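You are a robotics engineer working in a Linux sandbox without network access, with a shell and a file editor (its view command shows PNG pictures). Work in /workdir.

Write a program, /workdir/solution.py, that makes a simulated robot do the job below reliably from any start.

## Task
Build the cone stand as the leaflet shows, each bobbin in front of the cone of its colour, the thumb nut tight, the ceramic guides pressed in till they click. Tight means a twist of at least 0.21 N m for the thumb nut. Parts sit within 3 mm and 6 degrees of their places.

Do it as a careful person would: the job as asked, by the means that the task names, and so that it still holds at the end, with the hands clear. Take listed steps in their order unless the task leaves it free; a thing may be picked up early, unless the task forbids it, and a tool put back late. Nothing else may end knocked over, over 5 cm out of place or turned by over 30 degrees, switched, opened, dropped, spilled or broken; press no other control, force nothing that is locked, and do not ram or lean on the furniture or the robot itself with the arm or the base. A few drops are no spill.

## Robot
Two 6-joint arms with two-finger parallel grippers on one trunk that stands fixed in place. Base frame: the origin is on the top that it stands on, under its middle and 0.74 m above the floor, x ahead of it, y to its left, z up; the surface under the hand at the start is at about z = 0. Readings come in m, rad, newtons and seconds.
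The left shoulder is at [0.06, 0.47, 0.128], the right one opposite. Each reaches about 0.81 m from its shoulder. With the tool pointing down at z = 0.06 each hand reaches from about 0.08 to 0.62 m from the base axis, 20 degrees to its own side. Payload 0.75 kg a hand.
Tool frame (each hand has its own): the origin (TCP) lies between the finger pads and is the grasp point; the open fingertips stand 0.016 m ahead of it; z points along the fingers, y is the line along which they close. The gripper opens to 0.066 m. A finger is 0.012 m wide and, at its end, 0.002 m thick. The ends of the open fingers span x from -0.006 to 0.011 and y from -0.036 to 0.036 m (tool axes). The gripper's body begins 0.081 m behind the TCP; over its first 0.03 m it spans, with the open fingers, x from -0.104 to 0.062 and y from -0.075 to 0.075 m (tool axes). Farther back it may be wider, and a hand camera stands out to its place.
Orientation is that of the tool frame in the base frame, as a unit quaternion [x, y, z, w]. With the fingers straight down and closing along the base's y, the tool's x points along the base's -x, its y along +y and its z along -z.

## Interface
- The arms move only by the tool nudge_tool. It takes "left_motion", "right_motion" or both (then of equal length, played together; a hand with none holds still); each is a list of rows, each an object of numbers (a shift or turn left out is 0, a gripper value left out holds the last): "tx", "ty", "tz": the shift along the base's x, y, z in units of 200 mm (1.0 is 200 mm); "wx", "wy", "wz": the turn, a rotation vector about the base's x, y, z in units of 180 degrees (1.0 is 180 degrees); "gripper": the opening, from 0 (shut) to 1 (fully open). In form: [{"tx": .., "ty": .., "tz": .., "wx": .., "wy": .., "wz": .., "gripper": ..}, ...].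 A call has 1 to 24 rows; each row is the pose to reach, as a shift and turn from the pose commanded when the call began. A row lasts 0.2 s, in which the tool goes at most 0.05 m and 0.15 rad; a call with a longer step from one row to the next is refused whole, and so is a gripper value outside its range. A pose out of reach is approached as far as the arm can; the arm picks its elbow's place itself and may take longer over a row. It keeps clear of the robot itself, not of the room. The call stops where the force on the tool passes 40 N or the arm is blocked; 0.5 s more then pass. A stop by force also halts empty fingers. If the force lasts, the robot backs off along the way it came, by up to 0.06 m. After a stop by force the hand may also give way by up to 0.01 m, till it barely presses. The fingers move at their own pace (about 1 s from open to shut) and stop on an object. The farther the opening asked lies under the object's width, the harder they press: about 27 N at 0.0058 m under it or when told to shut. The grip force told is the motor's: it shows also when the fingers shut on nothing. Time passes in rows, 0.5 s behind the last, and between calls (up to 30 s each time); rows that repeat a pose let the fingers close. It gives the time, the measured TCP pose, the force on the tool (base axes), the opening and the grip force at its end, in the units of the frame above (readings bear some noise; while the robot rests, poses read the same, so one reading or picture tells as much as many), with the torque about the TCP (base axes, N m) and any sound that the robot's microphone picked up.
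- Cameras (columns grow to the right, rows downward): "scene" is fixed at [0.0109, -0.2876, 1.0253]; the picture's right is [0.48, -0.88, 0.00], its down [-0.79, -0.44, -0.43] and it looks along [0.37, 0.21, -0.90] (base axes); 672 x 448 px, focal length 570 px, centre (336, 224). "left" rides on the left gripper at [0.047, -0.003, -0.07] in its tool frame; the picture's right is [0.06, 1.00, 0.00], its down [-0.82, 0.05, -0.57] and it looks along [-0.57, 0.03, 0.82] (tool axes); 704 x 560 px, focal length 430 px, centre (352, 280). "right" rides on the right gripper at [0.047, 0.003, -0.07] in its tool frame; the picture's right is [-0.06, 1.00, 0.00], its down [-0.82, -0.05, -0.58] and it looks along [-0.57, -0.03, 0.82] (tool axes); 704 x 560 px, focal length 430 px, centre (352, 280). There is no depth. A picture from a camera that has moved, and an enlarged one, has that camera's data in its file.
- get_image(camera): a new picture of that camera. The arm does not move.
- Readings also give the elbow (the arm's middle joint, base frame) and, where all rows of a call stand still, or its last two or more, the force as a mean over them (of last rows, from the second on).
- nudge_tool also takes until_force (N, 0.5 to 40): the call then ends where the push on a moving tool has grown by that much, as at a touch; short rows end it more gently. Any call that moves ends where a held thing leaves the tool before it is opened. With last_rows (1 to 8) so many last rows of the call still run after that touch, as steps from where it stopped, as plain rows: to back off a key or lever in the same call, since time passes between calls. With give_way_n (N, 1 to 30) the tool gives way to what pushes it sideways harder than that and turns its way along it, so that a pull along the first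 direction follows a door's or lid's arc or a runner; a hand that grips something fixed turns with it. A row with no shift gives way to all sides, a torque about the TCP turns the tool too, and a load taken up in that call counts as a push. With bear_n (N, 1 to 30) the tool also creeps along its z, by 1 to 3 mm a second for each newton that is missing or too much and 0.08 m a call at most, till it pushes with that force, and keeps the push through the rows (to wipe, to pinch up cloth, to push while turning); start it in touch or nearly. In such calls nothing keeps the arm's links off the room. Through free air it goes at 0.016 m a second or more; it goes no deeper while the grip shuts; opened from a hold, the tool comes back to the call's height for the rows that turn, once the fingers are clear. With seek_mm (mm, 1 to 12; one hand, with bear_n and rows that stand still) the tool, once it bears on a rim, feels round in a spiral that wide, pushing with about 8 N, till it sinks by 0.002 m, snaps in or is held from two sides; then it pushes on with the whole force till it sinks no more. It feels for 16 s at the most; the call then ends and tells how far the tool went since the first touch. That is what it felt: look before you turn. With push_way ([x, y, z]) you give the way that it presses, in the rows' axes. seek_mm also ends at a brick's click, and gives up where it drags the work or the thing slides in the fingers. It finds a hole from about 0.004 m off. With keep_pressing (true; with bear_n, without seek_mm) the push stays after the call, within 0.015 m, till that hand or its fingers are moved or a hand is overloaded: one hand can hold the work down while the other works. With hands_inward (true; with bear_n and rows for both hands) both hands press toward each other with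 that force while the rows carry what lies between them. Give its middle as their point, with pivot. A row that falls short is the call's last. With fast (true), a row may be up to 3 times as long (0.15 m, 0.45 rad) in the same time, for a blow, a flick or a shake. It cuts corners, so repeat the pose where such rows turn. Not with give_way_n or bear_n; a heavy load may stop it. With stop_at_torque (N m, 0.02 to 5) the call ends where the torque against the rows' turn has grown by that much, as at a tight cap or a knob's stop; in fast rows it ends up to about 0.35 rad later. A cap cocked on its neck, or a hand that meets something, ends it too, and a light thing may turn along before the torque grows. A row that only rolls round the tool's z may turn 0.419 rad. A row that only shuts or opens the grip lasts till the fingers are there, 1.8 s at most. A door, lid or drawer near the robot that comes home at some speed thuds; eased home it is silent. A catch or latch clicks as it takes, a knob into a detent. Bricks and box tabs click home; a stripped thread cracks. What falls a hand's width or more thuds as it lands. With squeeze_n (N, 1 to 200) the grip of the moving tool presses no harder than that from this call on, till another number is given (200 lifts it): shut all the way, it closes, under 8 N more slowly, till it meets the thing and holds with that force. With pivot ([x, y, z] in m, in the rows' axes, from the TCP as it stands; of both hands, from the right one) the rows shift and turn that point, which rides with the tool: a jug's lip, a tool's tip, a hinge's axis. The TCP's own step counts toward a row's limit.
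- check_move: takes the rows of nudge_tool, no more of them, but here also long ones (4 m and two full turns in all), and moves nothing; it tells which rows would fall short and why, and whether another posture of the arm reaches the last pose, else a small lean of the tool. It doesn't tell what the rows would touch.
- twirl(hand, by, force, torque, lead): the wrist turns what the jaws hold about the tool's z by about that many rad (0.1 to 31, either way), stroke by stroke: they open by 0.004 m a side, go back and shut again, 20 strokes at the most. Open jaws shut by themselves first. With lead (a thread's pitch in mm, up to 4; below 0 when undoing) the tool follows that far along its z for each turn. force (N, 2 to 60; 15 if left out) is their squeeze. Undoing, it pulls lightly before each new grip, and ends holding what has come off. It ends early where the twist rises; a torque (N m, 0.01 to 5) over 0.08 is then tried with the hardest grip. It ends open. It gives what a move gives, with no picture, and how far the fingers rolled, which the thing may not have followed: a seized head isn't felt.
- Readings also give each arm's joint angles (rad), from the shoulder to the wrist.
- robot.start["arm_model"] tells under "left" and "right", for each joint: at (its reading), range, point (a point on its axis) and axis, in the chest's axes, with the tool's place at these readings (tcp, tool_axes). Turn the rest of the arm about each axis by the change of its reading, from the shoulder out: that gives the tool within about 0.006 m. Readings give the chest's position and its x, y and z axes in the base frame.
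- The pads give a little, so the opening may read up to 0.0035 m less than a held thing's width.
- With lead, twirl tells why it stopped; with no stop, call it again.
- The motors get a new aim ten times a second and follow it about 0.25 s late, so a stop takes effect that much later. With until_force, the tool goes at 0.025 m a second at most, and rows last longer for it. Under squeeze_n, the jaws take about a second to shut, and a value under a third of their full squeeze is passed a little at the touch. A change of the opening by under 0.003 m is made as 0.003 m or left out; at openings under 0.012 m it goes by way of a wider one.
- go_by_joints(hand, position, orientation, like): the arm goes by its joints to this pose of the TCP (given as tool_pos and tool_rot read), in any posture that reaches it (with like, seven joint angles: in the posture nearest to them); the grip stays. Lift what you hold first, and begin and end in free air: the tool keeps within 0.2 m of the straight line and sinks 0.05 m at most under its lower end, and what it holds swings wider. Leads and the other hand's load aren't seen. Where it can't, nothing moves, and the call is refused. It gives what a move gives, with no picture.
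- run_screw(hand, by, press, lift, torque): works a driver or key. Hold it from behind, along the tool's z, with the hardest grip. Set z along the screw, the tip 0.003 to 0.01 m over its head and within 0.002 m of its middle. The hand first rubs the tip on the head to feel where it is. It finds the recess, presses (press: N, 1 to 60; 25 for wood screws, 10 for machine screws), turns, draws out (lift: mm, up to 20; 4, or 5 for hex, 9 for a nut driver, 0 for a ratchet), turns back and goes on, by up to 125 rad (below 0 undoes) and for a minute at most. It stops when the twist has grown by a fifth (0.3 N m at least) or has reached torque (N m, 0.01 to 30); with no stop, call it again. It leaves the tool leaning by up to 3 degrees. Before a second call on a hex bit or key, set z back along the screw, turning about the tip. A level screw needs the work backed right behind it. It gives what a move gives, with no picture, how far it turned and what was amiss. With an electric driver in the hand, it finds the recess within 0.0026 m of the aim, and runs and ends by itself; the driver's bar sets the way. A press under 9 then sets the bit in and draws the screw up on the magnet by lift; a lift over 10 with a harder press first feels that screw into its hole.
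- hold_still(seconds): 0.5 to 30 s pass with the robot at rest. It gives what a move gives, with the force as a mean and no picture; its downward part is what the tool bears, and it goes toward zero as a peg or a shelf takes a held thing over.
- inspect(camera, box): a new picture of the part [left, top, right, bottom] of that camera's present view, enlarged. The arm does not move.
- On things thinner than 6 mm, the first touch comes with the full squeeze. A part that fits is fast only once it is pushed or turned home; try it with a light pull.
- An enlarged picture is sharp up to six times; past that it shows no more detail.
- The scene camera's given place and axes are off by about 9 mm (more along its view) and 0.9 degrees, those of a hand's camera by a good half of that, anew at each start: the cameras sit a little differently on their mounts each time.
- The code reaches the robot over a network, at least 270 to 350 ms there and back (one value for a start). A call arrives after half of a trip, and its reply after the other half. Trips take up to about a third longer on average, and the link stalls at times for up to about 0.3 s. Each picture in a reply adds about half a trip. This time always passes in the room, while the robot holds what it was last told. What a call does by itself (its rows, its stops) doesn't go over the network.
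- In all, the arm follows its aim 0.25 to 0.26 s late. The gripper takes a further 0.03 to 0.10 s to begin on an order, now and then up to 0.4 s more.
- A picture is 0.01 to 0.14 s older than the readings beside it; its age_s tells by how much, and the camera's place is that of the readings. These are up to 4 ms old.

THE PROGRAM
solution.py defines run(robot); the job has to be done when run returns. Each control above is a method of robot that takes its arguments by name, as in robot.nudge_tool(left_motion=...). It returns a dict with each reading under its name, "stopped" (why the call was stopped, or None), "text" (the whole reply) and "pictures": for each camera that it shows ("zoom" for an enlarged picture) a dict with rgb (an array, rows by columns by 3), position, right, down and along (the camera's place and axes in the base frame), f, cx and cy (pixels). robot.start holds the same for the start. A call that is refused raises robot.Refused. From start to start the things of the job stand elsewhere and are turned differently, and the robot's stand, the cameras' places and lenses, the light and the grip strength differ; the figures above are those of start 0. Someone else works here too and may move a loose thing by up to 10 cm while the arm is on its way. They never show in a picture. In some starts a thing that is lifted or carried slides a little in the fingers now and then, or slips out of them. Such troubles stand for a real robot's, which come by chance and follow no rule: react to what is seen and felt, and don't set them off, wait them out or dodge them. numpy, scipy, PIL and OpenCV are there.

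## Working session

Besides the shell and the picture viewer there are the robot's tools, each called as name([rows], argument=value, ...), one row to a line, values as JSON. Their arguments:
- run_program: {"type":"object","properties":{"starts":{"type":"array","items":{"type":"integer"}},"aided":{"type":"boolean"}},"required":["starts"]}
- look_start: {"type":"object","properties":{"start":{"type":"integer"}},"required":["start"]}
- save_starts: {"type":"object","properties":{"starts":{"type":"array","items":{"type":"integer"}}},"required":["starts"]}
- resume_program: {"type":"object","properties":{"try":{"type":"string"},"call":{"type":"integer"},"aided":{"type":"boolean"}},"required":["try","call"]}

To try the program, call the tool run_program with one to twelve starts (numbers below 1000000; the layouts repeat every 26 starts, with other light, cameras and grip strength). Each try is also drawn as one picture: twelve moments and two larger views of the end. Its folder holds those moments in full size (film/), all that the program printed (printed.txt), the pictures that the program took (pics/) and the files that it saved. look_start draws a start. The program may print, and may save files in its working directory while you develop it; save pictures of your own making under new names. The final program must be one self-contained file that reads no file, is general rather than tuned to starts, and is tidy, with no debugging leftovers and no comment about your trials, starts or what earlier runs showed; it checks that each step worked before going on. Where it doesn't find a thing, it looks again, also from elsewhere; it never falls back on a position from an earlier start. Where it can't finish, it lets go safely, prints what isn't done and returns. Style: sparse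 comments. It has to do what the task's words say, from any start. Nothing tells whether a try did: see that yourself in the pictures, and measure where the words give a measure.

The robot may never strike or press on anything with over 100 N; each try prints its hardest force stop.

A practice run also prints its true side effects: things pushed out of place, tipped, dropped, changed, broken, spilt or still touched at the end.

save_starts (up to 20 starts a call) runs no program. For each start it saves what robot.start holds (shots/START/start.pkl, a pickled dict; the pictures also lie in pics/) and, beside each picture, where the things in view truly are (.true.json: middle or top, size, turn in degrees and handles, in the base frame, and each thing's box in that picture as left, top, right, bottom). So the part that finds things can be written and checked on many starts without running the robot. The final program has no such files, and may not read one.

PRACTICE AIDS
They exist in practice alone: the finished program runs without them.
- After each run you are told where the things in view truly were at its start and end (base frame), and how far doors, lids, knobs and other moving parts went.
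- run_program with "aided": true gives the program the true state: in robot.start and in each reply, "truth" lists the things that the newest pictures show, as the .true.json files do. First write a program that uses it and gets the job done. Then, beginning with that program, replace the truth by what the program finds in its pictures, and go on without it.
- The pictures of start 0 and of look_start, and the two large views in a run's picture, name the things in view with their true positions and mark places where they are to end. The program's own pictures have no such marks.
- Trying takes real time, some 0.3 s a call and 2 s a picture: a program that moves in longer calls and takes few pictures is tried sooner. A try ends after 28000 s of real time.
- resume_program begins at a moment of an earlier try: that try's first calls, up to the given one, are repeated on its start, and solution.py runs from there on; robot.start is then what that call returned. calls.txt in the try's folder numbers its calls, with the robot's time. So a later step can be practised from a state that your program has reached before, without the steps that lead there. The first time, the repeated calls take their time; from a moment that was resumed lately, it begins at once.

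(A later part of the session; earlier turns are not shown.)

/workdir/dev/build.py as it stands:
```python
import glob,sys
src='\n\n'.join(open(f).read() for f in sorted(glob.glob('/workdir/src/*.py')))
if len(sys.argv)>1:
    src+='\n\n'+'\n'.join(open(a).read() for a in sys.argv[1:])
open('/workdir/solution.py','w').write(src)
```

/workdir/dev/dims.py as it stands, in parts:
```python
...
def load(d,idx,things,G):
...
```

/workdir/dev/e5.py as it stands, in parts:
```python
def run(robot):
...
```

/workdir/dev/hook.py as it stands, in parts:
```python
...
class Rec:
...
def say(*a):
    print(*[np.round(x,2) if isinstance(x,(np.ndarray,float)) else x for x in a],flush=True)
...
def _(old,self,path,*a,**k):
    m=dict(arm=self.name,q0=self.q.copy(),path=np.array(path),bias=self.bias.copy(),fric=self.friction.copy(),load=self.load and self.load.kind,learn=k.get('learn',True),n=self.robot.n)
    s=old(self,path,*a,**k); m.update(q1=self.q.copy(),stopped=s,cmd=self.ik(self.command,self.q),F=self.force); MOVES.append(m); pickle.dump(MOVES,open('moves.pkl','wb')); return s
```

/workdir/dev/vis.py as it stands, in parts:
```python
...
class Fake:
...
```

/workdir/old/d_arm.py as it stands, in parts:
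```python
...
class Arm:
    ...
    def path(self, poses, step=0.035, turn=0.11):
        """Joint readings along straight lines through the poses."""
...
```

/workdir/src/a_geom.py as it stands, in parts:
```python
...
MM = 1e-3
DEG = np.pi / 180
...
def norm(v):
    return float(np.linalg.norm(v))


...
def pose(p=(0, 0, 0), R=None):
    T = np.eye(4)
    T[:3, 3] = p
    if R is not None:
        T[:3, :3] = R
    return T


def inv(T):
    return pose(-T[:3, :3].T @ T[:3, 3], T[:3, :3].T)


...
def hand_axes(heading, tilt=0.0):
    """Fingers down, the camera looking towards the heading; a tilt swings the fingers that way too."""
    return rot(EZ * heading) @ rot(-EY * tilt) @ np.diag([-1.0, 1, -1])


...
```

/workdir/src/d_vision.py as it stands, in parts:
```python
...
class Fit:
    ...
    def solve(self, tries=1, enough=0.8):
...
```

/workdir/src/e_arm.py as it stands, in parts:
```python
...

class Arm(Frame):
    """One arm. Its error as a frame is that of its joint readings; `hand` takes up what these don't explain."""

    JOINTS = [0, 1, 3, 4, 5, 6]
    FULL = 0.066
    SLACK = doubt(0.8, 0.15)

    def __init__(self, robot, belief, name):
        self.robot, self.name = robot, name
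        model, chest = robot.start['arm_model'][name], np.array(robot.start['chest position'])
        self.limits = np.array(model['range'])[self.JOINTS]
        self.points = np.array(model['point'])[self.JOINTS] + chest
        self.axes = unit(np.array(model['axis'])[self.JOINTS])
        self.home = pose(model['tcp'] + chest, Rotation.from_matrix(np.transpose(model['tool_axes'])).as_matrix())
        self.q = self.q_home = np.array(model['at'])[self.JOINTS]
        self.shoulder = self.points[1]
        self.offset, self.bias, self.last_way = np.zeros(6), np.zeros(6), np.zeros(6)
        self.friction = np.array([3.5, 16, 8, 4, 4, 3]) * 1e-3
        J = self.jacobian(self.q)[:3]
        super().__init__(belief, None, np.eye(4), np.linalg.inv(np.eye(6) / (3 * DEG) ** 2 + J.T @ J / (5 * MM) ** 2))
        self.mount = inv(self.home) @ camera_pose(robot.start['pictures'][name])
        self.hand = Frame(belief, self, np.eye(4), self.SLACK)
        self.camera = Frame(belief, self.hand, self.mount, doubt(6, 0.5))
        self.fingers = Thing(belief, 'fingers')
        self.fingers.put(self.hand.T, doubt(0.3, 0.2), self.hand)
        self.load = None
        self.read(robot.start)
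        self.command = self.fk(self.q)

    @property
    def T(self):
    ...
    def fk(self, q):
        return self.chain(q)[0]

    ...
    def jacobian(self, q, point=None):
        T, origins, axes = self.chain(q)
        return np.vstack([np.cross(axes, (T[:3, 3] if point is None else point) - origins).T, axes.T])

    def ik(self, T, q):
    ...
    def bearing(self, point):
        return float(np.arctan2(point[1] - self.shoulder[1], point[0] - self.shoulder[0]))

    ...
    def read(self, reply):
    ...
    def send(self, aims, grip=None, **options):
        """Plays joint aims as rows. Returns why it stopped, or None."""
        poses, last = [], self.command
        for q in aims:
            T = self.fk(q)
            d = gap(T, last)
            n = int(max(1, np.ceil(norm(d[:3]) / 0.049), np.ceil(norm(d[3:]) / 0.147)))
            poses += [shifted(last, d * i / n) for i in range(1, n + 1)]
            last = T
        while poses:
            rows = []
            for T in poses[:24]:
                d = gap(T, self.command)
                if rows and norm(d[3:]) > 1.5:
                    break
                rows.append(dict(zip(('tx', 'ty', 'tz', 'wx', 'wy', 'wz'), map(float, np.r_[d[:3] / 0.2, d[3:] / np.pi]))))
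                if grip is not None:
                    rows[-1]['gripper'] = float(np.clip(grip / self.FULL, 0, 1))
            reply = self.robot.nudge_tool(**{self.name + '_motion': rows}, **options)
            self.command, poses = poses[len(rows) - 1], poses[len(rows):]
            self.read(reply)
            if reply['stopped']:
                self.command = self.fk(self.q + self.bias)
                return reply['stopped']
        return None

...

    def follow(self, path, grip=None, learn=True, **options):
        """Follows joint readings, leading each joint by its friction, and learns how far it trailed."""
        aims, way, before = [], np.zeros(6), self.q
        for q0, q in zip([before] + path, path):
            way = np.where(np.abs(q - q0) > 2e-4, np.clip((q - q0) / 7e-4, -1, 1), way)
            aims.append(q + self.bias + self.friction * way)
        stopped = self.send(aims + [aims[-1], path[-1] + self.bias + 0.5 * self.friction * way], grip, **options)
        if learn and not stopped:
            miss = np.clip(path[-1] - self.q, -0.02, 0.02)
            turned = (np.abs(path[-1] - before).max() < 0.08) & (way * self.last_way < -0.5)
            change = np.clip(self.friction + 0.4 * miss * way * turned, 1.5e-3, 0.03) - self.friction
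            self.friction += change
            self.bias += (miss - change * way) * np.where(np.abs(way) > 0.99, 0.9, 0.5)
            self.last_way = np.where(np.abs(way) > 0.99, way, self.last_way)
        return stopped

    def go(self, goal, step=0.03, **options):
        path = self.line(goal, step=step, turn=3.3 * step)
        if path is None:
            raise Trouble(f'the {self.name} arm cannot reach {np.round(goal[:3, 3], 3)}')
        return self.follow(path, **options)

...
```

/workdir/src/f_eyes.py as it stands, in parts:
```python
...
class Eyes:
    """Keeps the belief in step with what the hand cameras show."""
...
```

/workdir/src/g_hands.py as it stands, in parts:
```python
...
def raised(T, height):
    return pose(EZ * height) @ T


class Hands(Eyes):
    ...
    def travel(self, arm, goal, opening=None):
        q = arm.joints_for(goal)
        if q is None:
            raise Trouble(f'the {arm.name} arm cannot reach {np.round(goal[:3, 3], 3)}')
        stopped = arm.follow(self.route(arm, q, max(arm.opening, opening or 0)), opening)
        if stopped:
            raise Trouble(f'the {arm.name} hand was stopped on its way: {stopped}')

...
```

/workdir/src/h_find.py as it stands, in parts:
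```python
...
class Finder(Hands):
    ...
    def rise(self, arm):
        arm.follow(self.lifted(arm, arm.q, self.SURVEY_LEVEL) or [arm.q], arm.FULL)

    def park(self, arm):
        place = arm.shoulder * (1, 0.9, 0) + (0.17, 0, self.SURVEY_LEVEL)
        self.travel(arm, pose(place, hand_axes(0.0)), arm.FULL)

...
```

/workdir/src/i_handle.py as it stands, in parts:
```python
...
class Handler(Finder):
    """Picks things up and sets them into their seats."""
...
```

```bash
cd /workdir; python3 - <<'EOF'
import pickle,numpy as np
np.set_printoptions(linewidth=220,suppress=True,precision=1,formatter={'float':lambda x:f'{x:6.1f}'})
M=pickle.load(open('runs/013_start24/moves.pkl','rb'))
for m in M[10:]:
    p=np.vstack([m['q0'],m['path']])
    print(m['n'],'want',np.clip((p[-1]-p[0])*1e3,-999,999),'miss',(m['q1']-p[-1])*1e3,'bias',m['bias']*1e3,'fr',m['fric'][:3]*1e3)
EOF
```

```text
36 want [  13.0   -1.5  -16.6   13.7    7.4  -31.0] miss [ -13.1    4.5   11.6  -10.0   -0.8   28.6] bias [   8.7   -2.3   -8.3  -14.1   -8.4   17.3] fr [   3.5   16.0    8.2]
37 want [   0.0    0.0    0.0    0.0    0.0    0.0] miss [   0.1    0.5   -0.4    0.0    0.0    0.0] bias [   8.7   -2.3   -8.3  -14.1   -8.4   17.3] fr [   3.5   16.0    8.2]
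39 want [  -0.0  -84.8  -92.4    0.8  177.2   -1.9] miss [   1.9    9.8   -6.5    0.7   -1.2    9.6] bias [   8.7   -2.3   -8.3  -14.1   -8.4   17.3] fr [   3.5   16.0    8.2]
41 want [-850.4 -331.9  583.1 -623.5 -224.0  999.0] miss [   9.7  -20.1    4.4  -24.1    2.0   12.6] bias [   7.8  -11.1   -2.4  -14.5   -7.4    8.7] fr [   3.5   16.0    8.2]
45 want [-510.7 -324.8   33.3  675.7   -6.0 -999.0] miss [ -20.4   -1.9   -6.2   29.0    0.2  -28.3] bias [  -1.0    6.9   -6.4    3.5   -9.2   -2.7] fr [   3.5   16.0    8.2]
47 want [ -86.9  471.9 -165.9  212.4  -68.9  999.0] miss [  18.9    2.0    2.5  -34.7    0.5   36.0] bias [  17.0    8.6   -0.7  -14.5   -9.3   15.3] fr [   3.5   16.0    8.2]
50 want [ -17.2   33.1   15.6   42.5  -47.7  -53.4] miss [   4.9   -0.7    0.5  -22.1    1.9   21.4] bias [  -0.0    6.8   -3.0    3.5   -9.7   -2.7] fr [   3.5   16.0    8.2]
51 want [  -4.9    0.5   -0.8   22.0   -1.7  -21.0] miss [  -1.8   -0.1   -0.0   -1.3   -8.8    3.1] bias [  -4.4    7.5   -3.5   21.5  -11.4  -20.7] fr [   3.5   16.0    8.2]
52 want [   1.8    0.0   -0.1    1.2    8.8   -3.0] miss [   0.0   -0.1    0.1    2.3    3.4    1.2] bias [  -2.8    7.5   -3.5   22.7   -3.5  -23.5] fr [   3.5   16.0    8.2]
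54 want [   2.2   44.3   17.2   11.6  -62.1  -20.8] miss [   2.0    2.7    2.9    2.4    1.3    1.2] bias [  -2.8    7.6   -3.5   20.6   -5.3  -24.6] fr [   3.5   16.0    8.2]
55 want [  -1.9   -3.0   -3.2   -2.6   -1.0   -0.6] miss [  -1.5    1.0   -2.3   -6.9    1.2    2.1] bias [  -4.6    5.2   -5.1   18.4   -6.0  -25.7] fr [   3.5   16.0    7.1]
56 want [   1.5   -1.1    2.2    6.9   -1.2   -2.0] miss [   2.4   -2.1   -2.0    0.4   -0.9    0.7] bias [  -3.8    4.6   -3.8   22.4   -7.1  -26.8] fr [   2.9   16.4    6.1]
57 want [  -2.4    2.1    1.9   -0.4    1.0   -0.7] miss [   1.2   -0.8    6.1   -1.8   -0.5   -1.9] bias [  -5.1    6.5   -2.8   22.0   -6.3  -27.4] fr [   1.9   16.4    6.9]
58 want [  -1.1    0.8   -6.1    1.8    0.5    2.0] miss [   0.4    2.9   -2.1    1.0    1.6    0.5] bias [  -5.8    6.9   -8.2   22.9   -6.0  -26.5] fr [   2.4   16.7    6.9]
60 want [   0.0  -94.0  -60.5  -32.4  149.0   52.2] miss [   2.5   -0.9    0.4   -1.0   -6.5    1.0] bias [  -6.1    4.3   -7.1   22.1   -6.8  -26.7] fr [   2.4   16.7    6.1]
61 want [ 999.0  585.5 -890.7 -250.4  555.9 -999.0] miss [ -10.4   13.2    3.4   33.1   -2.0  -33.0] bias [  -7.4    5.1   -7.4   23.0   -0.9  -27.6] fr [   2.4   16.7    6.1]
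65 want [   9.0   11.8  -21.0  -25.6   11.7   30.2] miss [  -2.6   -3.7    7.2   15.7   -1.9  -16.6] bias [   2.0   -6.8  -10.5    5.0    0.8   -9.6] fr [   2.4   16.7    6.1]
67 want [   1.3    5.0    4.0  -13.7   -9.2   14.1] miss [  -1.3   -2.0    2.8    2.3   -1.3    0.9] bias [   4.4   -3.5  -14.4   -9.1    1.9   -0.6] fr [   2.4   16.7    8.9]
68 want [   1.2    3.6   -0.3   -2.3   -2.7   -0.9] miss [   1.8   -0.3    0.0    0.2   -3.4   -9.7] bias [   5.5   -1.7  -15.9  -11.2    2.6   -1.4] fr [   2.4   16.7    7.8]
69 want [  -1.9    1.4    1.6   -0.2    0.7    9.6] miss [  -0.6    4.6   -0.1    2.4    6.8    2.8] bias [   3.9   -1.4  -15.9  -11.3    5.6    3.8] fr [   2.4   16.7    7.8]
70 want [   0.5   -6.2   -2.1   -2.4   -3.0   -2.8] miss [   0.2    6.1    1.5    1.9   -1.4   -1.7] bias [   4.2   -5.5  -15.8  -12.5    3.0    2.3] fr [   2.2   16.7    7.8]
71 want [  -0.2   -4.5    0.9   -1.9   -2.5    1.7] miss [   0.2    3.9    3.6   -0.9   -1.9   -2.6] bias [   4.1   -8.8  -16.6  -14.3    4.3    3.2] fr [   2.1   19.2    8.4]
72 want [  -0.3   -5.5   -5.8    0.8    5.8    2.7] miss [   0.5   -5.2    1.3    0.3   -0.7    3.5] bias [   4.0  -12.4  -18.5  -13.5    6.0    4.6] fr [   2.1   19.2    7.0]
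73 want [  -0.5    6.8    1.1   -0.3   -3.3   -3.5] miss [   0.1   -6.6    8.8   -4.2   -3.1   -2.3] bias [   3.7   -7.7  -19.3  -13.8    6.4    1.4] fr [   2.1   19.2    7.5]
74 want [  -0.1   17.2    5.2    4.2  -21.5    2.1] miss [  -0.0   -0.9   -1.9   -0.3    1.5    1.6] bias [   3.7   -4.1  -24.0  -11.7    9.0    2.7] fr [   2.1   21.8    4.0]
75 want [  -0.0   11.6   14.0    0.3  -24.2   -1.8] miss [  -0.3   -4.3   -1.5    1.1    3.4   -0.1] bias [   3.7   -4.1  -24.0  -11.7    9.0    2.7] fr [   2.1   21.8    4.0]
78 want [   0.0  -27.0  -35.5   -0.0   62.5    0.6] miss [  -1.5    4.3   -4.3   -0.6    3.8    0.5] bias [   3.7   -4.1  -24.0  -11.7    9.0    2.7] fr [   2.1   21.8    4.0]
80 want [-999.0 -848.3  999.0  197.2 -676.3 -769.8] miss [ -14.2    6.5  -34.9    9.5   38.2  -26.4] bias [   4.4   -6.4  -21.7  -11.3    5.6    2.5] fr [   2.1   23.5    2.3]
84 want [ 176.5 -247.0   75.5 -225.0  100.5  834.5] miss [   0.6  -28.9  -12.1   -1.6   -0.6   -3.3] bias [  17.1  -12.2   -3.7  -19.9  -12.4   20.5] fr [   2.1   23.5    2.3]
86 want [ -25.8  464.8 -126.1   68.3 -167.9 -358.1] miss [  -4.0   13.6    6.0    3.7    2.6   -8.9] bias [  16.6    5.8    7.2  -18.5  -11.9   23.5] fr [   2.1   23.5    2.3]
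88 want [   5.5   20.3   15.6    1.1  -57.4    4.5] miss [   2.4   -3.2    3.1    4.5    2.7    0.0] bias [  20.2   -6.5    1.8  -21.8  -14.2   31.5] fr [   2.1   23.5    2.3]
89 want [  -2.5    2.9   -3.2   -4.6   -2.5   -0.0] miss [   1.7    1.4    3.3   -3.6   -4.2    6.1] bias [  18.5   -3.6   -1.1  -25.8  -16.7   31.5] fr [   1.5   23.5    2.3]
91 want [  -1.9   40.4   20.4   10.0  -60.3  -12.3] miss [   2.8   -0.8   -0.5   -0.7   -0.4    5.1] bias [  17.6   -4.9   -2.8  -22.6  -12.9   28.5] fr [   2.2   23.5    3.6]
92 want [  -2.9    0.5    0.4    0.6    0.7   -5.2] miss [   0.9   -0.4    0.6    5.0    0.4   -6.8] bias [  15.1   -4.2   -2.6  -22.2  -12.5   25.7] fr [   2.2   23.5    3.8]
93 want [  -1.0    0.3   -0.6   -5.0   -0.3    6.8] miss [  -0.2   -1.7    1.8    0.1    0.7   -0.2] bias [  14.2   -4.0   -2.9  -24.7  -12.7   31.9] fr [   2.2   23.5    3.8]
95 want [   0.0  -95.6  -64.6   -8.7  160.0   12.5] miss [  -0.8  -18.0   10.3   -3.4   -4.6    9.6] bias [  14.4   -3.1   -3.5  -24.8  -13.1   32.0] fr [   2.2   23.5    4.4]
96 want [ 999.0  378.1 -499.9  -66.8  132.4  432.3] miss [  12.1   20.6   -4.1   -9.8   -7.4   15.1] bias [  14.8   13.1  -12.8  -21.7   -9.0   23.4] fr [   2.2   23.5    4.4]
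99 want [  -9.5  -23.1   40.4    3.0  -50.5  -12.4] miss [   1.9   -7.1    3.0    2.0   -3.7   -2.4] bias [   3.9   -4.9   -9.1  -12.9   -2.3    9.7] fr [   2.2   23.5    4.4]
101 want [  -3.1   10.7    6.4    0.0  -11.2    1.0] miss [  -0.8    0.9    0.3    0.8   -1.0    0.8] bias [   2.9   -1.1  -11.8  -14.4    1.0   11.0] fr [   3.0   20.7    4.4]
102 want [   0.8    1.4    1.9   -0.9   -3.3   -0.7] miss [   0.2    1.9    0.6   -0.6   -1.7   -6.5] bias [   3.6   -1.6  -12.0  -14.8    1.9   10.6] fr [   3.0   20.4    4.4]
103 want [  -0.2   14.4   13.2   -0.0  -28.2    7.5] miss [   0.6    0.8   -5.1   -2.4    6.1    7.9] bias [   3.5   -3.2  -12.6  -14.3    3.5   12.7] fr [   2.9   20.4    4.4]
104 want [  -0.6   13.7   15.9    1.9  -31.2   -7.1] miss [  -0.0   -1.3   -3.5    0.5    8.5    4.4] bias [   3.5   -3.2  -12.6  -14.3    3.5   12.7] fr [   2.9   20.4    4.4]
107 want [  -0.0  -38.3  -32.0    1.4   70.3   -2.3] miss [   1.3   -1.3   -0.0    0.1    7.1    5.5] bias [   3.5   -3.2  -12.6  -14.3    3.5   12.7] fr [   2.9   20.4    4.4]
```

```bash
cd /workdir; cat > dev/t13.py <<'EOF'
exec(open('/workdir/dev/vis.py').read())
np.set_printoptions(linewidth=220,suppress=True,formatter={'float':lambda x:f'{x:6.1f}'})
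st=pickle.load(open('shots/24/start.pkl','rb')); E=Eyes(Fake(st)); arm=E.right
print(st['right_tool_pos'],st['right_tool_rot'],st['left_tool_pos'],st['left_tool_rot'])
M=pickle.load(open('runs/013_start24/moves.pkl','rb'))
A=[];b=[];idx=[]
for m in M:
    if 29<m['n']<39: continue
    p=np.vstack([m['q0'],m['path']]); way=np.zeros(6); run=np.zeros(6)
    for d in np.diff(p,axis=0):
        s=np.abs(d)>2e-4; run=np.where(s,np.where(np.sign(d)==np.sign(way),run+np.abs(d),np.abs(d)),run); way=np.where(s,np.clip(d/7e-4,-1,1),way)
    e=m['q1']-(p[-1]+m['bias']+m['fric']*way)
    T=arm.fk(m['q1']); Ji=np.linalg.inv(arm.jacobian(m['q1'])); X=np.c_[Ji[:,:3],Ji[:,3:]@T[:3,:3],-np.diag(way),np.eye(6)[:,[1,2,4]]]
    for j in range(6):
        if run[j]>.008: A.append(X[j]); b.append(e[j]); idx.append((m['n'],j))
A=np.array(A);b=np.array(b); x=np.linalg.solve(A.T@A+1e-3*np.eye(A.shape[1]),A.T@b); r=b-A@x
print('dp',x[:3]*1e3,'dth',x[3:6]*1e3,'fric',x[6:12]*1e3,'sag',x[12:]*1e3)
idx=np.array(idx)
for j in range(6): print(j,'before %.1f after %.1f'%(b[idx[:,1]==j].std()*1e3,r[idx[:,1]==j].std()*1e3),r[idx[:,1]==j]*1e3)
EOF
export OMP_NUM_THREADS=1; python3 dev/t13.py; python3 -c "
import pickle;print(pickle.load(open('/workdir/runs/009_start0/data.pkl','rb'))['pics'][3]['read'].keys()); print(pickle.load(open('/workdir/shots/24/start.pkl','rb'))['text'][:1500])"
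```

```text
[0.2975, -0.1916, 0.2638] [-0.001, 1.0, -0.003, -0.004] [0.3446, 0.0818, 0.2143] [0.001, 1.0, 0.005, -0.003]
dp [  -1.9   -0.6    6.5] dth [ -13.4  -13.6   -1.5] fric [   1.8   16.7    8.9    1.6    3.9    3.5] sag [  20.9    2.0    2.1]
0 before 9.2 after 3.0 [ -10.4   -0.7   -4.5   -0.5   -3.1    0.1   -1.1   -2.8   -1.6   -2.1   -7.7   -1.6    0.0]
1 before 16.8 after 5.1 [  -6.3    2.0   -1.8    7.5   -4.8   -9.5   -1.9   -1.9    2.0   -1.5    8.1    3.3   -1.0   -4.1   14.0    1.3   -8.6    3.2   -0.8    0.8   -6.5    0.3    4.2   -2.4    0.4   -1.4    5.3]
2 before 10.5 after 3.2 [   5.6   -3.3    1.3   -3.2   -2.6    2.5   -1.7   -2.7   -1.5   -0.1   -1.9   -1.2    9.6   -1.5   -3.8   -0.1   -0.9    0.8   -1.0    4.3    1.1    5.0   -0.9    0.2   -3.9]
3 before 19.8 after 2.5 [   4.5    1.8   -1.2   -5.9   -2.8    2.6   -2.3   -3.7   -3.0   -2.1   -1.8   -1.7   -0.2   -3.5   -0.7   -1.9]
4 before 9.0 after 3.2 [  -0.6    4.3   -1.6    0.1   -1.6    0.9    3.8    0.2   -1.2   -6.9    0.8    1.5    0.2   -5.7   -3.5    0.8    3.1   -0.6   -2.1    0.8   -3.0   -3.2    1.4   -2.0   -2.3    2.9    5.5    8.1]
5 before 19.6 after 3.4 [  -7.3    1.2    1.5    0.9   -1.9    0.4   -0.5    0.2    6.8   -2.4   -2.8   -0.7    0.6   -2.0    1.0   -5.2    8.0    1.5   -0.5    1.5]
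dict_keys(['stopped', 't', 'left_tool_pos', 'left_tool_rot', 'left_ft_force', 'left_mean force', 'left_torque', 'left_opening', 'left_grip_force', 'left_joint angles', 'left_elbow', 'right_tool_pos', 'right_tool_rot', 'right_ft_force', 'right_mean force', 'right_torque', 'right_opening', 'right_grip_force', 'right_joint angles', 'right_elbow', "right joints allow a turn about the tool's z of", 'chest position', 'chest axes'])
t: 0.0
left_tool_pos: [0.3446, 0.0818, 0.2143]
left_tool_rot: [0.001, 1.0, 0.005, -0.003]
left_ft_force: [-0.5, -0.5, 0.2]
left_torque: [0.0, 0.01, 0.02]
left_opening: 0.0659
left_grip_force: 0.2
left_joint angles: [0.937, 0.463, 0.0, 0.96, 0.0, 1.731, 0.935]
left_elbow: [0.171, 0.3192, 0.3701]
right_tool_pos: [0.2975, -0.1916, 0.2638]
right_tool_rot: [-0.001, 1.0, -0.003, -0.004]
right_ft_force: [0.1, -0.6, -0.6]
right_torque: [0.01, -0.01, 0.01]
right_opening: 0.0659
right_grip_force: 0.0
right_joint angles: [0.862, 0.037, 0.0, 1.407, 0.002, 1.709, 0.86]
right_elbow: [0.106, -0.4161, 0.4258]
chest position: [0.0002, -0.0002, 0.128]
chest axes: [[1.0, 0.0, 0.0], [0.0, 1.0, 0.0], [0.0, 0.0, 1.0]]
```

```bash
cd /workdir; cat > dev/e6.py <<'EOF'
def run(robot):
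    job=Handler(Rec(robot)); R=job.robot; out=[]
    np.set_printoptions(formatter={'float':lambda x:f'{x:6.1f}'})
    job.rise(job.left); job.rise(job.right); job.park(job.right)
    arm=job.left; T=pose((.22,-.06,.16),hand_axes(arm.bearing((.22,-.06)),25*DEG))
    job.travel(arm,raised(T,.05)); arm.go(T)
    def rec(tag):
        c=arm.ik(arm.command,arm.q); out.append((tag,arm.reply['t'],c,arm.q.copy())); say(tag,arm.reply['t'],'q',(arm.q-q0)*1e3,'cmd-q',(c-arm.q)*1e3)
    q0=arm.q.copy(); c0=arm.ik(arm.command,arm.q); rec('arr')
    for s in (1,2,4,8,15,30): arm.read(R.hold_still(seconds=s)); rec('hold')
    F=np.array([3.5,16,8,3,4,3])*1e-3
    for k in (.5,1,1.5,2,3,0,-1,-2,-3):
        arm.send([c0+k*F]); rec(f'k{k}')
        for s in (1,3): arm.read(R.hold_still(seconds=s)); rec('hold')
    pickle.dump(out,open('creep.pkl','wb'))
EOF
python3 dev/build.py dev/hook.py dev/e6.py
```

```text
(no output)
```

run_program(starts=[24])

```text
start 24: the program ran to its end; ended at 140 s after 38 calls; force stops 0; side effects: none; picture: runs/014_start24/film.png
truly, at the start (base frame, m): cone stand base middle [0.362, -0.158, 0.021], turned 160.0 degrees; square mast middle [0.465, -0.477, 0.121], turned -86.0 degrees; spindle middle [0.355, 0.04, 0.062], turned 90.0 degrees; cone dish middle [0.355, 0.215, 0.015], turned 90.0 degrees; felt pad middle [0.273, 0.112, 0.02], turned 90.0 degrees; cone holder middle [0.277, 0.235, 0.027], turned 90.0 degrees; brown thread cone middle [0.44, 0.125, 0.05], turned 90.0 degrees; large brown bobbin middle [0.392, -0.498, 0.015], turned 94.0 degrees; spindle middle [0.435, 0.04, 0.062], turned 90.0 degrees; cone dish middle [0.355, 0.125, 0.015], turned 90.0 degrees; felt pad middle [0.273, 0.034, 0.02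], turned 90.0 degrees; cone holder middle [0.204, 0.243, 0.011], turned -113.0 degrees; blue thread cone middle [0.44, 0.215, 0.05], turned 90.0 degrees; large blue bobbin middle [0.388, -0.443, 0.015], turned 94.0 degrees; guide arm middle [0.311, -0.419, 0.022], turned -86.0 degrees; thick washer middle [0.455, -0.403, 0.019], turned 94.0 degrees
truly, at the end (base frame, m): cone stand base middle [0.362, -0.158, 0.021], turned 160.0 degrees; square mast middle [0.465, -0.477, 0.121], turned -86.0 degrees; spindle middle [0.355, 0.04, 0.062], turned 90.0 degrees; cone dish middle [0.355, 0.215, 0.015], turned 90.0 degrees; cone holder middle [0.277, 0.235, 0.027], turned 90.0 degrees; brown thread cone middle [0.44, 0.125, 0.05], turned 90.0 degrees; large brown bobbin middle [0.392, -0.498, 0.015], turned 94.0 degrees; spindle middle [0.435, 0.04, 0.062], turned 90.0 degrees; cone dish middle [0.355, 0.125, 0.015], turned 90.0 degrees; felt pad middle [0.273, 0.034, 0.02], turned 90.0 degrees; cone holder middle [0.204, 0.243, 0.011], turned -113.0 degrees; blue thread cone middle [0.44, 0.215, 0.05], turned 90.0 degrees; large blue bobbin middle [0.388, -0.443, 0.015], turned 94.0 degrees; guide arm middle [0.311, -0.419, 0.022], turned -86.0 degrees; thick washer middle [0.455, -0.403, 0.019], turned 94.0 degrees; thumb nut middle [0.45, -0.333, 0.018], turned 94.0 degrees
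.9] cmd-q [  11.0   10.8   -2.1  -23.8   -4.3   22.2]
hold 88.0 q [   4.5    3.3   15.6    1.4   -6.5    2.1] cmd-q [  10.3   10.4   -3.0  -25.2   -4.0   22.1]
hold 91.8 q [   5.0    4.1   18.4    1.3   -6.3    3.1] cmd-q [   9.7    9.7   -5.7  -25.1   -4.3   21.0]
k1.5 92.9 q [   6.4    6.8   18.7    3.0   -3.2    3.5] cmd-q [  10.1   14.9   -2.0  -25.2   -5.4   22.2]
hold 94.8 q [   7.3    7.9   19.2    1.7   -2.4    4.2] cmd-q [   9.2   13.8   -2.6  -23.9   -6.2   21.4]
hold 98.7 q [   7.8    9.3   19.8    2.2   -1.0    5.2] cmd-q [   8.7   12.4   -3.1  -24.4   -7.6   20.4]
k2 99.7 q [   9.5   14.7   22.4    1.3   -1.6    5.8] cmd-q [   8.7   15.1   -1.8  -22.0   -5.0   21.4]
hold 101.6 q [  10.0   15.2   24.5    1.9   -2.7    4.9] cmd-q [   8.3   14.5   -3.9  -22.6   -3.9   22.2]
hold 105.5 q [  10.5   16.2   28.0    3.0   -2.9    6.0] cmd-q [   7.8   13.5   -7.3  -23.8   -3.7   21.1]
k3 106.5 q [  10.6   30.5   27.9    7.5    0.5    5.3] cmd-q [  11.2   15.2    0.7  -25.2   -3.1   24.8]
hold 108.4 q [  10.5   31.8   29.0    8.9    0.4    5.0] cmd-q [  11.3   13.9   -0.4  -26.7   -3.0   25.1]
hold 112.3 q [  10.8   33.0   31.3    8.9    0.8    6.0] cmd-q [  10.9   12.7   -2.6  -26.6   -3.4   24.2]
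k0 113.3 q [   8.3   26.9   16.2    0.2   -3.4    3.9] cmd-q [   2.9  -29.1  -11.6  -26.9  -11.2   17.2]
hold 115.2 q [   8.1   24.3   14.0   -0.9   -4.1    5.0] cmd-q [   3.1  -26.5   -9.4  -25.8  -10.5   16.1]
hold 119.1 q [   7.3   22.9   11.2   -1.4   -4.0    3.8] cmd-q [   3.9  -25.1   -6.5  -25.3  -10.6   17.3]
k-1 120.1 q [   4.8   11.3    6.2   -3.2   -6.2    0.8] cmd-q [   3.0  -29.6   -9.5  -26.5  -12.4   17.3]
hold 122.0 q [   4.5   10.7    3.5   -4.7   -6.6    0.9] cmd-q [   3.3  -29.0   -6.8  -25.1  -12.0   17.2]
hold 125.9 q [   3.9    9.1    0.5   -4.8   -7.0    1.5] cmd-q [   3.9  -27.3   -3.9  -24.9  -11.6   16.6]
k-2 127.0 q [   0.8   -4.5   -3.4   -8.0  -12.6   -3.0] cmd-q [   3.4  -29.8   -7.9  -24.7  -10.0   18.2]
hold 128.9 q [  -1.6   -5.4   -4.6   -6.0  -14.4   -4.8] cmd-q [   5.9  -28.8   -6.7  -26.8   -8.2   19.9]
hold 132.8 q [  -1.7   -7.8   -6.6   -5.7  -14.0   -4.8] cmd-q [   6.0  -26.4   -4.7  -27.0   -8.6   19.9]
k-3 133.9 q [  -3.2  -19.8  -10.5   -8.9  -16.3   -4.5] cmd-q [   4.0  -30.4   -8.8  -26.8  -10.3   16.6]
hold 135.8 q [  -3.9  -22.2  -11.5   -9.7  -18.5   -5.5] cmd-q [   4.7  -28.0   -7.8  -26.0   -8.1   17.7]
hold 139.6 q [  -4.8  -24.4  -13.5   -9.9  -18.9   -5.8] cmd-q [   5.5  -25.9   -5.8  -25.8   -7.7   18.0]
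```

```bash
cd /workdir; head -12 runs/014_start24/printed.txt
```

```text
arr 12.9 q [   0.0    0.0    0.0    0.0    0.0    0.0] cmd-q [  11.2   -2.3    4.6  -26.7  -14.6   21.1]
hold 14.8 q [   0.3    0.0    0.2    0.0   -0.1    0.2] cmd-q [  10.9   -2.3    4.4  -26.8  -14.5   20.9]
hold 17.7 q [   0.8    0.7   -0.4   -0.3    1.1    0.6] cmd-q [  10.4   -3.0    5.0  -26.4  -15.7   20.6]
hold 22.5 q [   1.4    1.0    0.6   -0.5    0.1   -0.8] cmd-q [   9.8   -3.3    4.0  -26.2  -14.7   21.9]
hold 31.4 q [   2.0    1.4    0.7   -0.2    0.1    1.2] cmd-q [   9.3   -3.6    4.0  -26.5  -14.7   19.9]
hold 47.3 q [   2.7    1.5    0.2   -0.8    0.1    2.5] cmd-q [   8.6   -3.8    4.4  -25.9  -14.7   18.6]
hold 78.1 q [   3.1    2.0    0.3   -1.6   -0.3    3.1] cmd-q [   8.1   -4.3    4.3  -25.1  -14.3   18.0]
k0.5 79.3 q [   4.0    2.5   10.3   -2.7   -7.2    3.7] cmd-q [   8.9    3.2   -1.6  -22.5   -5.4   18.9]
hold 81.2 q [   4.2    2.8   10.5   -2.1   -6.4    2.7] cmd-q [   8.8    2.9   -1.8  -23.1   -6.2   19.9]
hold 85.0 q [   3.9    3.0   11.2   -1.4   -5.8    2.4] cmd-q [   9.1    2.7   -2.6  -23.8   -6.8   20.2]
k1 86.1 q [   3.8    3.0   14.7    0.1   -6.3    1.9] cmd-q [  11.0   10.8   -2.1  -23.8   -4.3   22.2]
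hold 88.0 q [   4.5    3.3   15.6    1.4   -6.5    2.1] cmd-q [  10.3   10.4   -3.0  -25.2   -4.0   22.1]
```

```bash
cd /workdir; cat > dev/e6.py <<'EOF'
def run(robot):
    job=Handler(Rec(robot)); R=job.robot; f=open('out.txt','w')
    np.set_printoptions(formatter={'float':lambda x:f'{x:6.1f}'})
    job.rise(job.left); job.rise(job.right); job.park(job.right)
    arm=job.left; T=pose((.22,-.06,.16),hand_axes(arm.bearing((.22,-.06)),25*DEG))
    job.travel(arm,raised(T,.05)); arm.go(T)
    def rec(tag):
        c=arm.ik(arm.command,arm.q); print(f'{tag:12s}',f"{arm.reply['t']:5.1f}",'cmd',(c-c0)*1e3,'q',(arm.q-q0)*1e3,'p',(arm.fk(arm.q)-arm.fk(q0))[:3,3]*1e3,file=f)
    q0=arm.q.copy(); c0=arm.ik(arm.command,arm.q); rec('arr'); print(arm.reply['left_tool_pos'],arm.reply['left_tool_rot'],file=f)
    for i in range(3): arm.send([c0]*3); rec('same')
    for j,steps in ((1,(10,20,30,40,20,0,-20,-30,0)),(2,(5,10,15,20,10,0,-10,-20,0)),(4,(4,8,12,16,8,0,-8,-16,0))):
        for k in steps:
            arm.send([c0+k*1e-3*np.eye(6)[j]]*3); rec(f'j{j} {k}')
        arm.read(R.hold_still(seconds=4)); rec('hold')
EOF
python3 dev/build.py dev/hook.py dev/e6.py
```

```text
(no output)
```

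resume_program(try="014_start24", call=0)

```text
refused: call: 1 to 38 in that try
```

```bash
cd /workdir; cat runs/015_start24/out.txt
```

```text
cat: runs/015_start24/out.txt: No such file or directory
```

run_program(starts=[24])

```text
start 24: the program ran to its end; ended at 72 s after 38 calls; force stops 0; side effects: none; picture: runs/015_start24/film.png
truly, at the start (base frame, m): cone stand base middle [0.362, -0.158, 0.021], turned 160.0 degrees; square mast middle [0.465, -0.477, 0.121], turned -86.0 degrees; spindle middle [0.355, 0.04, 0.062], turned 90.0 degrees; cone dish middle [0.355, 0.215, 0.015], turned 90.0 degrees; felt pad middle [0.273, 0.112, 0.02], turned 90.0 degrees; cone holder middle [0.277, 0.235, 0.027], turned 90.0 degrees; brown thread cone middle [0.44, 0.125, 0.05], turned 90.0 degrees; large brown bobbin middle [0.392, -0.498, 0.015], turned 94.0 degrees; spindle middle [0.435, 0.04, 0.062], turned 90.0 degrees; cone dish middle [0.355, 0.125, 0.015], turned 90.0 degrees; felt pad middle [0.273, 0.034, 0.02], turned 90.0 degrees; cone holder middle [0.204, 0.243, 0.011], turned -113.0 degrees; blue thread cone middle [0.44, 0.215, 0.05], turned 90.0 degrees; large blue bobbin middle [0.388, -0.443, 0.015], turned 94.0 degrees; guide arm middle [0.311, -0.419, 0.022], turned -86.0 degrees; thick washer middle [0.455, -0.403, 0.019], turned 94.0 degrees
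truly, at the end (base frame, m): cone stand base middle [0.362, -0.158, 0.021], turned 160.0 degrees; square mast middle [0.465, -0.477, 0.121], turned -86.0 degrees; spindle middle [0.355, 0.04, 0.062], turned 90.0 degrees; cone dish middle [0.355, 0.215, 0.015], turned 90.0 degrees; cone holder middle [0.277, 0.235, 0.027], turned 90.0 degrees; brown thread cone middle [0.44, 0.125, 0.05], turned 90.0 degrees; large brown bobbin middle [0.392, -0.498, 0.015], turned 94.0 degrees; spindle middle [0.435, 0.04, 0.062], turned 90.0 degrees; cone dish middle [0.355, 0.125, 0.015], turned 90.0 degrees; felt pad middle [0.273, 0.034, 0.02], turned 90.0 degrees; cone holder middle [0.204, 0.243, 0.011], turned -113.0 degrees; blue thread cone middle [0.44, 0.215, 0.05], turned 90.0 degrees; large blue bobbin middle [0.388, -0.443, 0.015], turned 94.0 degrees; guide arm middle [0.311, -0.419, 0.022], turned -86.0 degrees; thick washer middle [0.455, -0.403, 0.019], turned 94.0 degrees; thumb nut middle [0.45, -0.333, 0.018], turned 94.0 degrees
```

```bash
cd /workdir; cat runs/015_start24/out.txt
```

```text
arr           13.0 cmd [   0.0    0.0    0.0    0.0    0.0    0.0] q [   0.0    0.0    0.0    0.0    0.0    0.0] p [   0.0    0.0    0.0]
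[0.2157, -0.059, 0.1593] [0.584, 0.784, -0.132, 0.165]
same          14.5 cmd [  -0.0   -0.0    0.0   -0.0   -0.0    0.0] q [  -0.0   -0.2    0.2    1.7   -1.2   -1.2] p [  -0.2   -0.2    0.1]
same          16.0 cmd [  -0.0   -0.0    0.0   -0.0   -0.0    0.0] q [   0.0   -0.1   -0.1    1.7   -1.2   -1.1] p [  -0.2   -0.3    0.2]
same          17.5 cmd [  -0.0   -0.0    0.0   -0.0   -0.0    0.0] q [   0.2   -0.4    0.6    1.7   -2.0   -1.0] p [  -0.3   -0.3    0.2]
j1 10         18.9 cmd [  -0.0   10.0    0.0   -0.0   -0.0    0.0] q [   0.5   -0.2    3.7   -1.2  -12.1    0.7] p [   0.3   -1.3   -0.3]
j1 20         20.4 cmd [  -0.0   20.0    0.0   -0.0   -0.0    0.0] q [   0.8   -0.2    5.1   -5.3  -11.7    1.6] p [   0.7   -0.8   -0.9]
j1 30         21.9 cmd [  -0.0   30.0    0.0   -0.0   -0.0    0.0] q [   2.0    8.9    8.1   -4.9  -13.8    3.7] p [   0.0   -1.0   -6.8]
j1 40         23.4 cmd [  -0.0   40.0    0.0   -0.0   -0.0    0.0] q [   2.2   22.8    6.2   -4.6   -8.6    4.2] p [  -0.2   -0.8  -14.3]
j1 20         24.8 cmd [  -0.0   20.0    0.0   -0.0   -0.0    0.0] q [   2.4   22.9    5.8   -0.9   -8.0    3.4] p [  -0.9   -1.0  -14.2]
j1 0          26.3 cmd [   0.0   -0.0    0.0   -0.0   -0.0    0.0] q [   3.0   20.0    6.3   -6.5   -8.4    5.0] p [  -0.4   -0.7  -12.8]
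j1 -20        27.8 cmd [   0.0  -20.0    0.0   -0.0   -0.0    0.0] q [   3.3    1.2    6.7   -0.5   -8.1    4.3] p [  -1.6   -0.5   -2.6]
j1 -30        29.3 cmd [   0.0  -30.0    0.0   -0.0   -0.0    0.0] q [   2.9  -12.9    5.9   -1.0   -8.2    4.5] p [  -1.4   -0.2    5.5]
j1 0          30.8 cmd [  -0.0   -0.0    0.0   -0.0   -0.0    0.0] q [   2.2  -12.9    6.0   -0.4   -8.2    3.2] p [  -1.2   -0.1    5.5]
hold          35.6 cmd [  -0.0   -0.0    0.0   -0.0   -0.0    0.0] q [   1.6  -12.3    7.8    0.5   -9.5    3.7] p [  -1.0    0.1    4.6]
j2 5          37.1 cmd [  -0.0   -0.0    5.0    0.0   -0.0    0.0] q [   1.3  -11.9   15.0    0.3  -14.9    4.3] p [  -1.0    0.7    2.1]
j2 10         38.6 cmd [  -0.0   -0.0   10.0   -0.0   -0.0    0.0] q [   1.6  -12.0   16.4   -7.5  -14.6    5.1] p [  -0.0    1.4    1.6]
j2 15         40.1 cmd [  -0.0   -0.0   15.0   -0.0   -0.0    0.0] q [   2.4  -11.9   16.7   -5.4   -9.5    5.9] p [  -1.1    2.2    0.9]
j2 20         41.6 cmd [  -0.0   -0.0   20.0   -0.0   -0.0    0.0] q [   1.6  -11.7   21.1   -1.3  -11.0    5.2] p [  -1.5    2.8   -0.6]
j2 10         43.0 cmd [  -0.0   -0.0   10.0   -0.0   -0.0    0.0] q [   2.0  -11.3   20.8   -4.1   -9.2    5.2] p [  -1.3    3.1   -0.9]
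j2 0          44.5 cmd [  -0.0   -0.0    0.0   -0.0   -0.0    0.0] q [   2.0  -12.1    6.9   -5.2   -1.5    4.9] p [  -0.7    1.5    4.2]
j2 -10        46.0 cmd [  -0.0   -0.0  -10.0   -0.0   -0.0    0.0] q [   2.6  -11.5    4.1   -1.8   -8.3    5.6] p [  -1.0   -0.5    5.4]
j2 -20        47.5 cmd [  -0.0   -0.0  -20.0   -0.0   -0.0    0.0] q [   1.9  -11.4   -3.3   -1.4   -8.5    4.3] p [  -0.2   -2.0    8.2]
j2 0          49.0 cmd [  -0.0   -0.0    0.0   -0.0   -0.0    0.0] q [   2.2  -11.0    1.1   -5.3   -7.4    4.3] p [  -0.1   -0.8    6.2]
hold          53.8 cmd [  -0.0   -0.0    0.0   -0.0   -0.0    0.0] q [   3.0  -10.6    1.7   -5.7   -6.6    4.9] p [  -0.5   -0.6    5.7]
j4 4          55.3 cmd [  -0.0   -0.0    0.0   -0.0    4.0    0.0] q [   2.9  -10.1    1.9   -4.9   -6.0    5.4] p [  -0.6   -0.5    5.3]
j4 8          56.8 cmd [  -0.0   -0.0    0.0   -0.0    8.0    0.0] q [   3.5  -10.5    3.9   -3.5   -2.4    6.2] p [  -1.5    0.4    4.5]
j4 12         58.3 cmd [  -0.0   -0.0    0.0   -0.0   12.0    0.0] q [   3.2   -9.8    5.7   -2.1   -1.3    5.8] p [  -1.7    0.9    3.3]
j4 16         59.7 cmd [  -0.0   -0.0    0.0    0.0   16.0   -0.0] q [   3.2   -9.8   12.5   -2.1    0.1    5.4] p [  -2.2    2.6    0.6]
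j4 8          61.2 cmd [  -0.0   -0.0    0.0   -0.0    8.0    0.0] q [   3.3  -10.0    9.0   -3.7    2.3    5.1] p [  -1.9    2.3    1.9]
j4 0          62.7 cmd [  -0.0   -0.0    0.0   -0.0   -0.0    0.0] q [   3.4  -10.3    9.2   -1.0  -11.7    6.5] p [  -1.7   -0.2    3.1]
j4 -8         64.2 cmd [  -0.0   -0.0    0.0   -0.0   -8.0    0.0] q [   3.3   -9.4    5.4   -2.3  -10.5    4.9] p [  -1.2   -0.8    4.0]
j4 -16        65.6 cmd [  -0.0   -0.0    0.0   -0.0  -16.0    0.0] q [   3.1   -9.6    6.0   -0.9  -25.7    5.9] p [  -0.6   -3.3    5.2]
j4 0          67.1 cmd [  -0.0   -0.0    0.0   -0.0   -0.0    0.0] q [   3.1   -9.7    5.8   -6.1  -15.2    5.9] p [  -0.3   -1.3    4.4]
hold          72.0 cmd [  -0.0   -0.0    0.0   -0.0   -0.0    0.0] q [   3.3   -9.5    6.3   -5.7  -12.9    5.0] p [  -0.6   -0.8    3.9]
```

```bash
cd /workdir
python3 - <<'EOF'
p='/workdir/src/e_arm.py'; s=open(p).read()
s=s.replace('''class Arm(Frame):
''','''class Lag:
    """Learns by how much each joint trails its aim: an offset of the command, each joint's sag and its friction."""

    OFFSET = np.repeat([5 * MM, 0.012], 3) ** 2
    SAG = (np.array([2, 10, 5, 3, 4, 2]) * 1e-3) ** 2
    FRICTION = (np.array([1, 5, 2, 1, 1, 1]) * 1e-3) ** 2

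    def __init__(self):
        self.x = np.r_[np.zeros(12), np.array([2.5, 17, 7, 2, 4, 3]) * 1e-3]
        self.P = np.diag(np.r_[self.OFFSET, self.SAG, self.FRICTION])

    @staticmethod
    def terms(T, J, way):
        inverse = np.linalg.inv(J)
        return np.hstack([inverse[:, :3], inverse[:, 3:] @ T[:3, :3], np.eye(6), np.diag(way)])

    def lead(self, T, J, way):
        return self.terms(T, J, way) @ self.x

    def wander(self, share):
        self.P += share * np.diag(np.r_[np.zeros(6), self.SAG, 0.5 * self.FRICTION])

    def restart(self):
        """After a stop the robot's command is the measured pose."""
        self.x[:6] = self.P[:6] = self.P[:, :6] = 0
        self.P[:6, :6] = 0.3 * np.diag(self.OFFSET)
        self.wander(0.5)

    def learn(self, T, J, way, trailed, stuck):
        H, scatter = self.terms(T, J, way), np.linalg.inv(J) * np.repeat([0.7 * MM, 0.005], 3)
        noise = scatter @ scatter.T + np.diag((0.3 * self.x[12:] * stuck) ** 2)
        gain = self.P @ H.T @ np.linalg.inv(H @ self.P @ H.T + noise)
        self.x += gain @ np.clip(trailed - H @ self.x, -0.03, 0.03)
        self.x[12:] = np.clip(self.x[12:], 1e-3, 0.03)
        self.P -= gain @ H @ self.P


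class Arm(Frame):
''')
s=s.replace('''        self.offset, self.bias, self.last_way = np.zeros(6), np.zeros(6), np.zeros(6)
        self.friction = np.array([3.5, 16, 8, 4, 4, 3]) * 1e-3
''','''        self.offset, self.lag = np.zeros(6), Lag()
''')
s=s.replace('''                self.command = self.fk(self.q + self.bias)
''','''                self.command = self.fk(self.q)
                self.lag.restart()
''')
a=s.index('    def follow('); b=s.index('    def go(')
s=s[:a]+'''    def led(self, q, way):
        return q + self.lag.lead(self.fk(q), self.jacobian(q), way)

    def follow(self, path, grip=None, learn=True, **options):
        """Follows joint readings, leading each joint by its lag. Learns from the move unless it is one in touch."""
        aims, way, before = [], np.zeros(6), self.q
        for q0, q in zip([before] + path, path):
            way = np.where(np.abs(q - q0) > 2e-4, np.clip((q - q0) / 1.5e-3, -1, 1), way)
            aims.append(self.led(q, way))
        stopped = self.send(aims + [aims[-1], self.led(path[-1], 0.5 * way)], grip, **options)
        self.lag.wander(0.015 + 0.3 * min(norm((self.q - before)[:5]), 1.5))
        if learn and not stopped:
            stuck = np.abs(self.q - before) < 1e-3
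            self.lag.learn(self.fk(self.q), self.jacobian(self.q), way, aims[-1] - self.q, stuck)
        return stopped

'''+s[b:]
open(p,'w').write(s)
p='/workdir/dev/hook.py'; s=open(p).read()
s=s.replace("bias=self.bias.copy(),fric=self.friction.copy()","x=self.lag.x.copy()")
open(p,'w').write(s)
EOF
cat > dev/t14.py <<'EOF'
exec(open('/workdir/dev/vis.py').read())
np.set_printoptions(linewidth=220,suppress=True,formatter={'float':lambda x:f'{x:5.1f}'})
st=pickle.load(open('shots/24/start.pkl','rb')); E=Eyes(Fake(st)); arm=E.right
M=pickle.load(open('runs/013_start24/moves.pkl','rb')); L=Lag(); a=[];b=[]
for m in M:
    if 29<m['n']<39: continue
    p=np.vstack([m['q0'],m['path']]); way=np.zeros(6)
    for d in np.diff(p,axis=0): way=np.where(np.abs(d)>2e-4,np.clip(d/7e-4,-1,1),way)
    tr=(p[-1]+m['bias']+m['fric']*way)-m['q1']; T=arm.fk(m['q1']); J=arm.jacobian(m['q1'])
    L.wander(.015+.3*min(norm((m['q1']-m['q0'])[:5]),1.5))
    stuck=np.abs(m['q1']-m['q0'])<1e-3
    r=J@((tr-L.lead(T,J,way))*~stuck); old=J@(m['q1']-p[-1]); a.append(r); b.append(old)
    if m['learn']: L.learn(T,J,way,tr,stuck)
print(np.median(np.abs(a),0)*1e3,np.std(a,0)*1e3); print(np.median(np.abs(b),0)*1e3,np.std(b,0)*1e3); print(L.x*1e3)
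EOF
export OMP_NUM_THREADS=1; python3 dev/t14.py
```

```text
[  0.5   0.4   0.9   2.3   2.0   1.9] [  0.8   0.8   1.8   3.3   5.6   3.0]
[  0.8   0.6   1.2   3.7   2.5   3.0] [  1.5   1.0   3.4   6.9  11.7   5.1]
[  1.7   0.9  -5.6  13.4  13.3   0.2   0.5 -21.9  -1.2   0.6  -5.8  -0.0   2.4  19.2   6.5   1.1   1.9   3.5]
```

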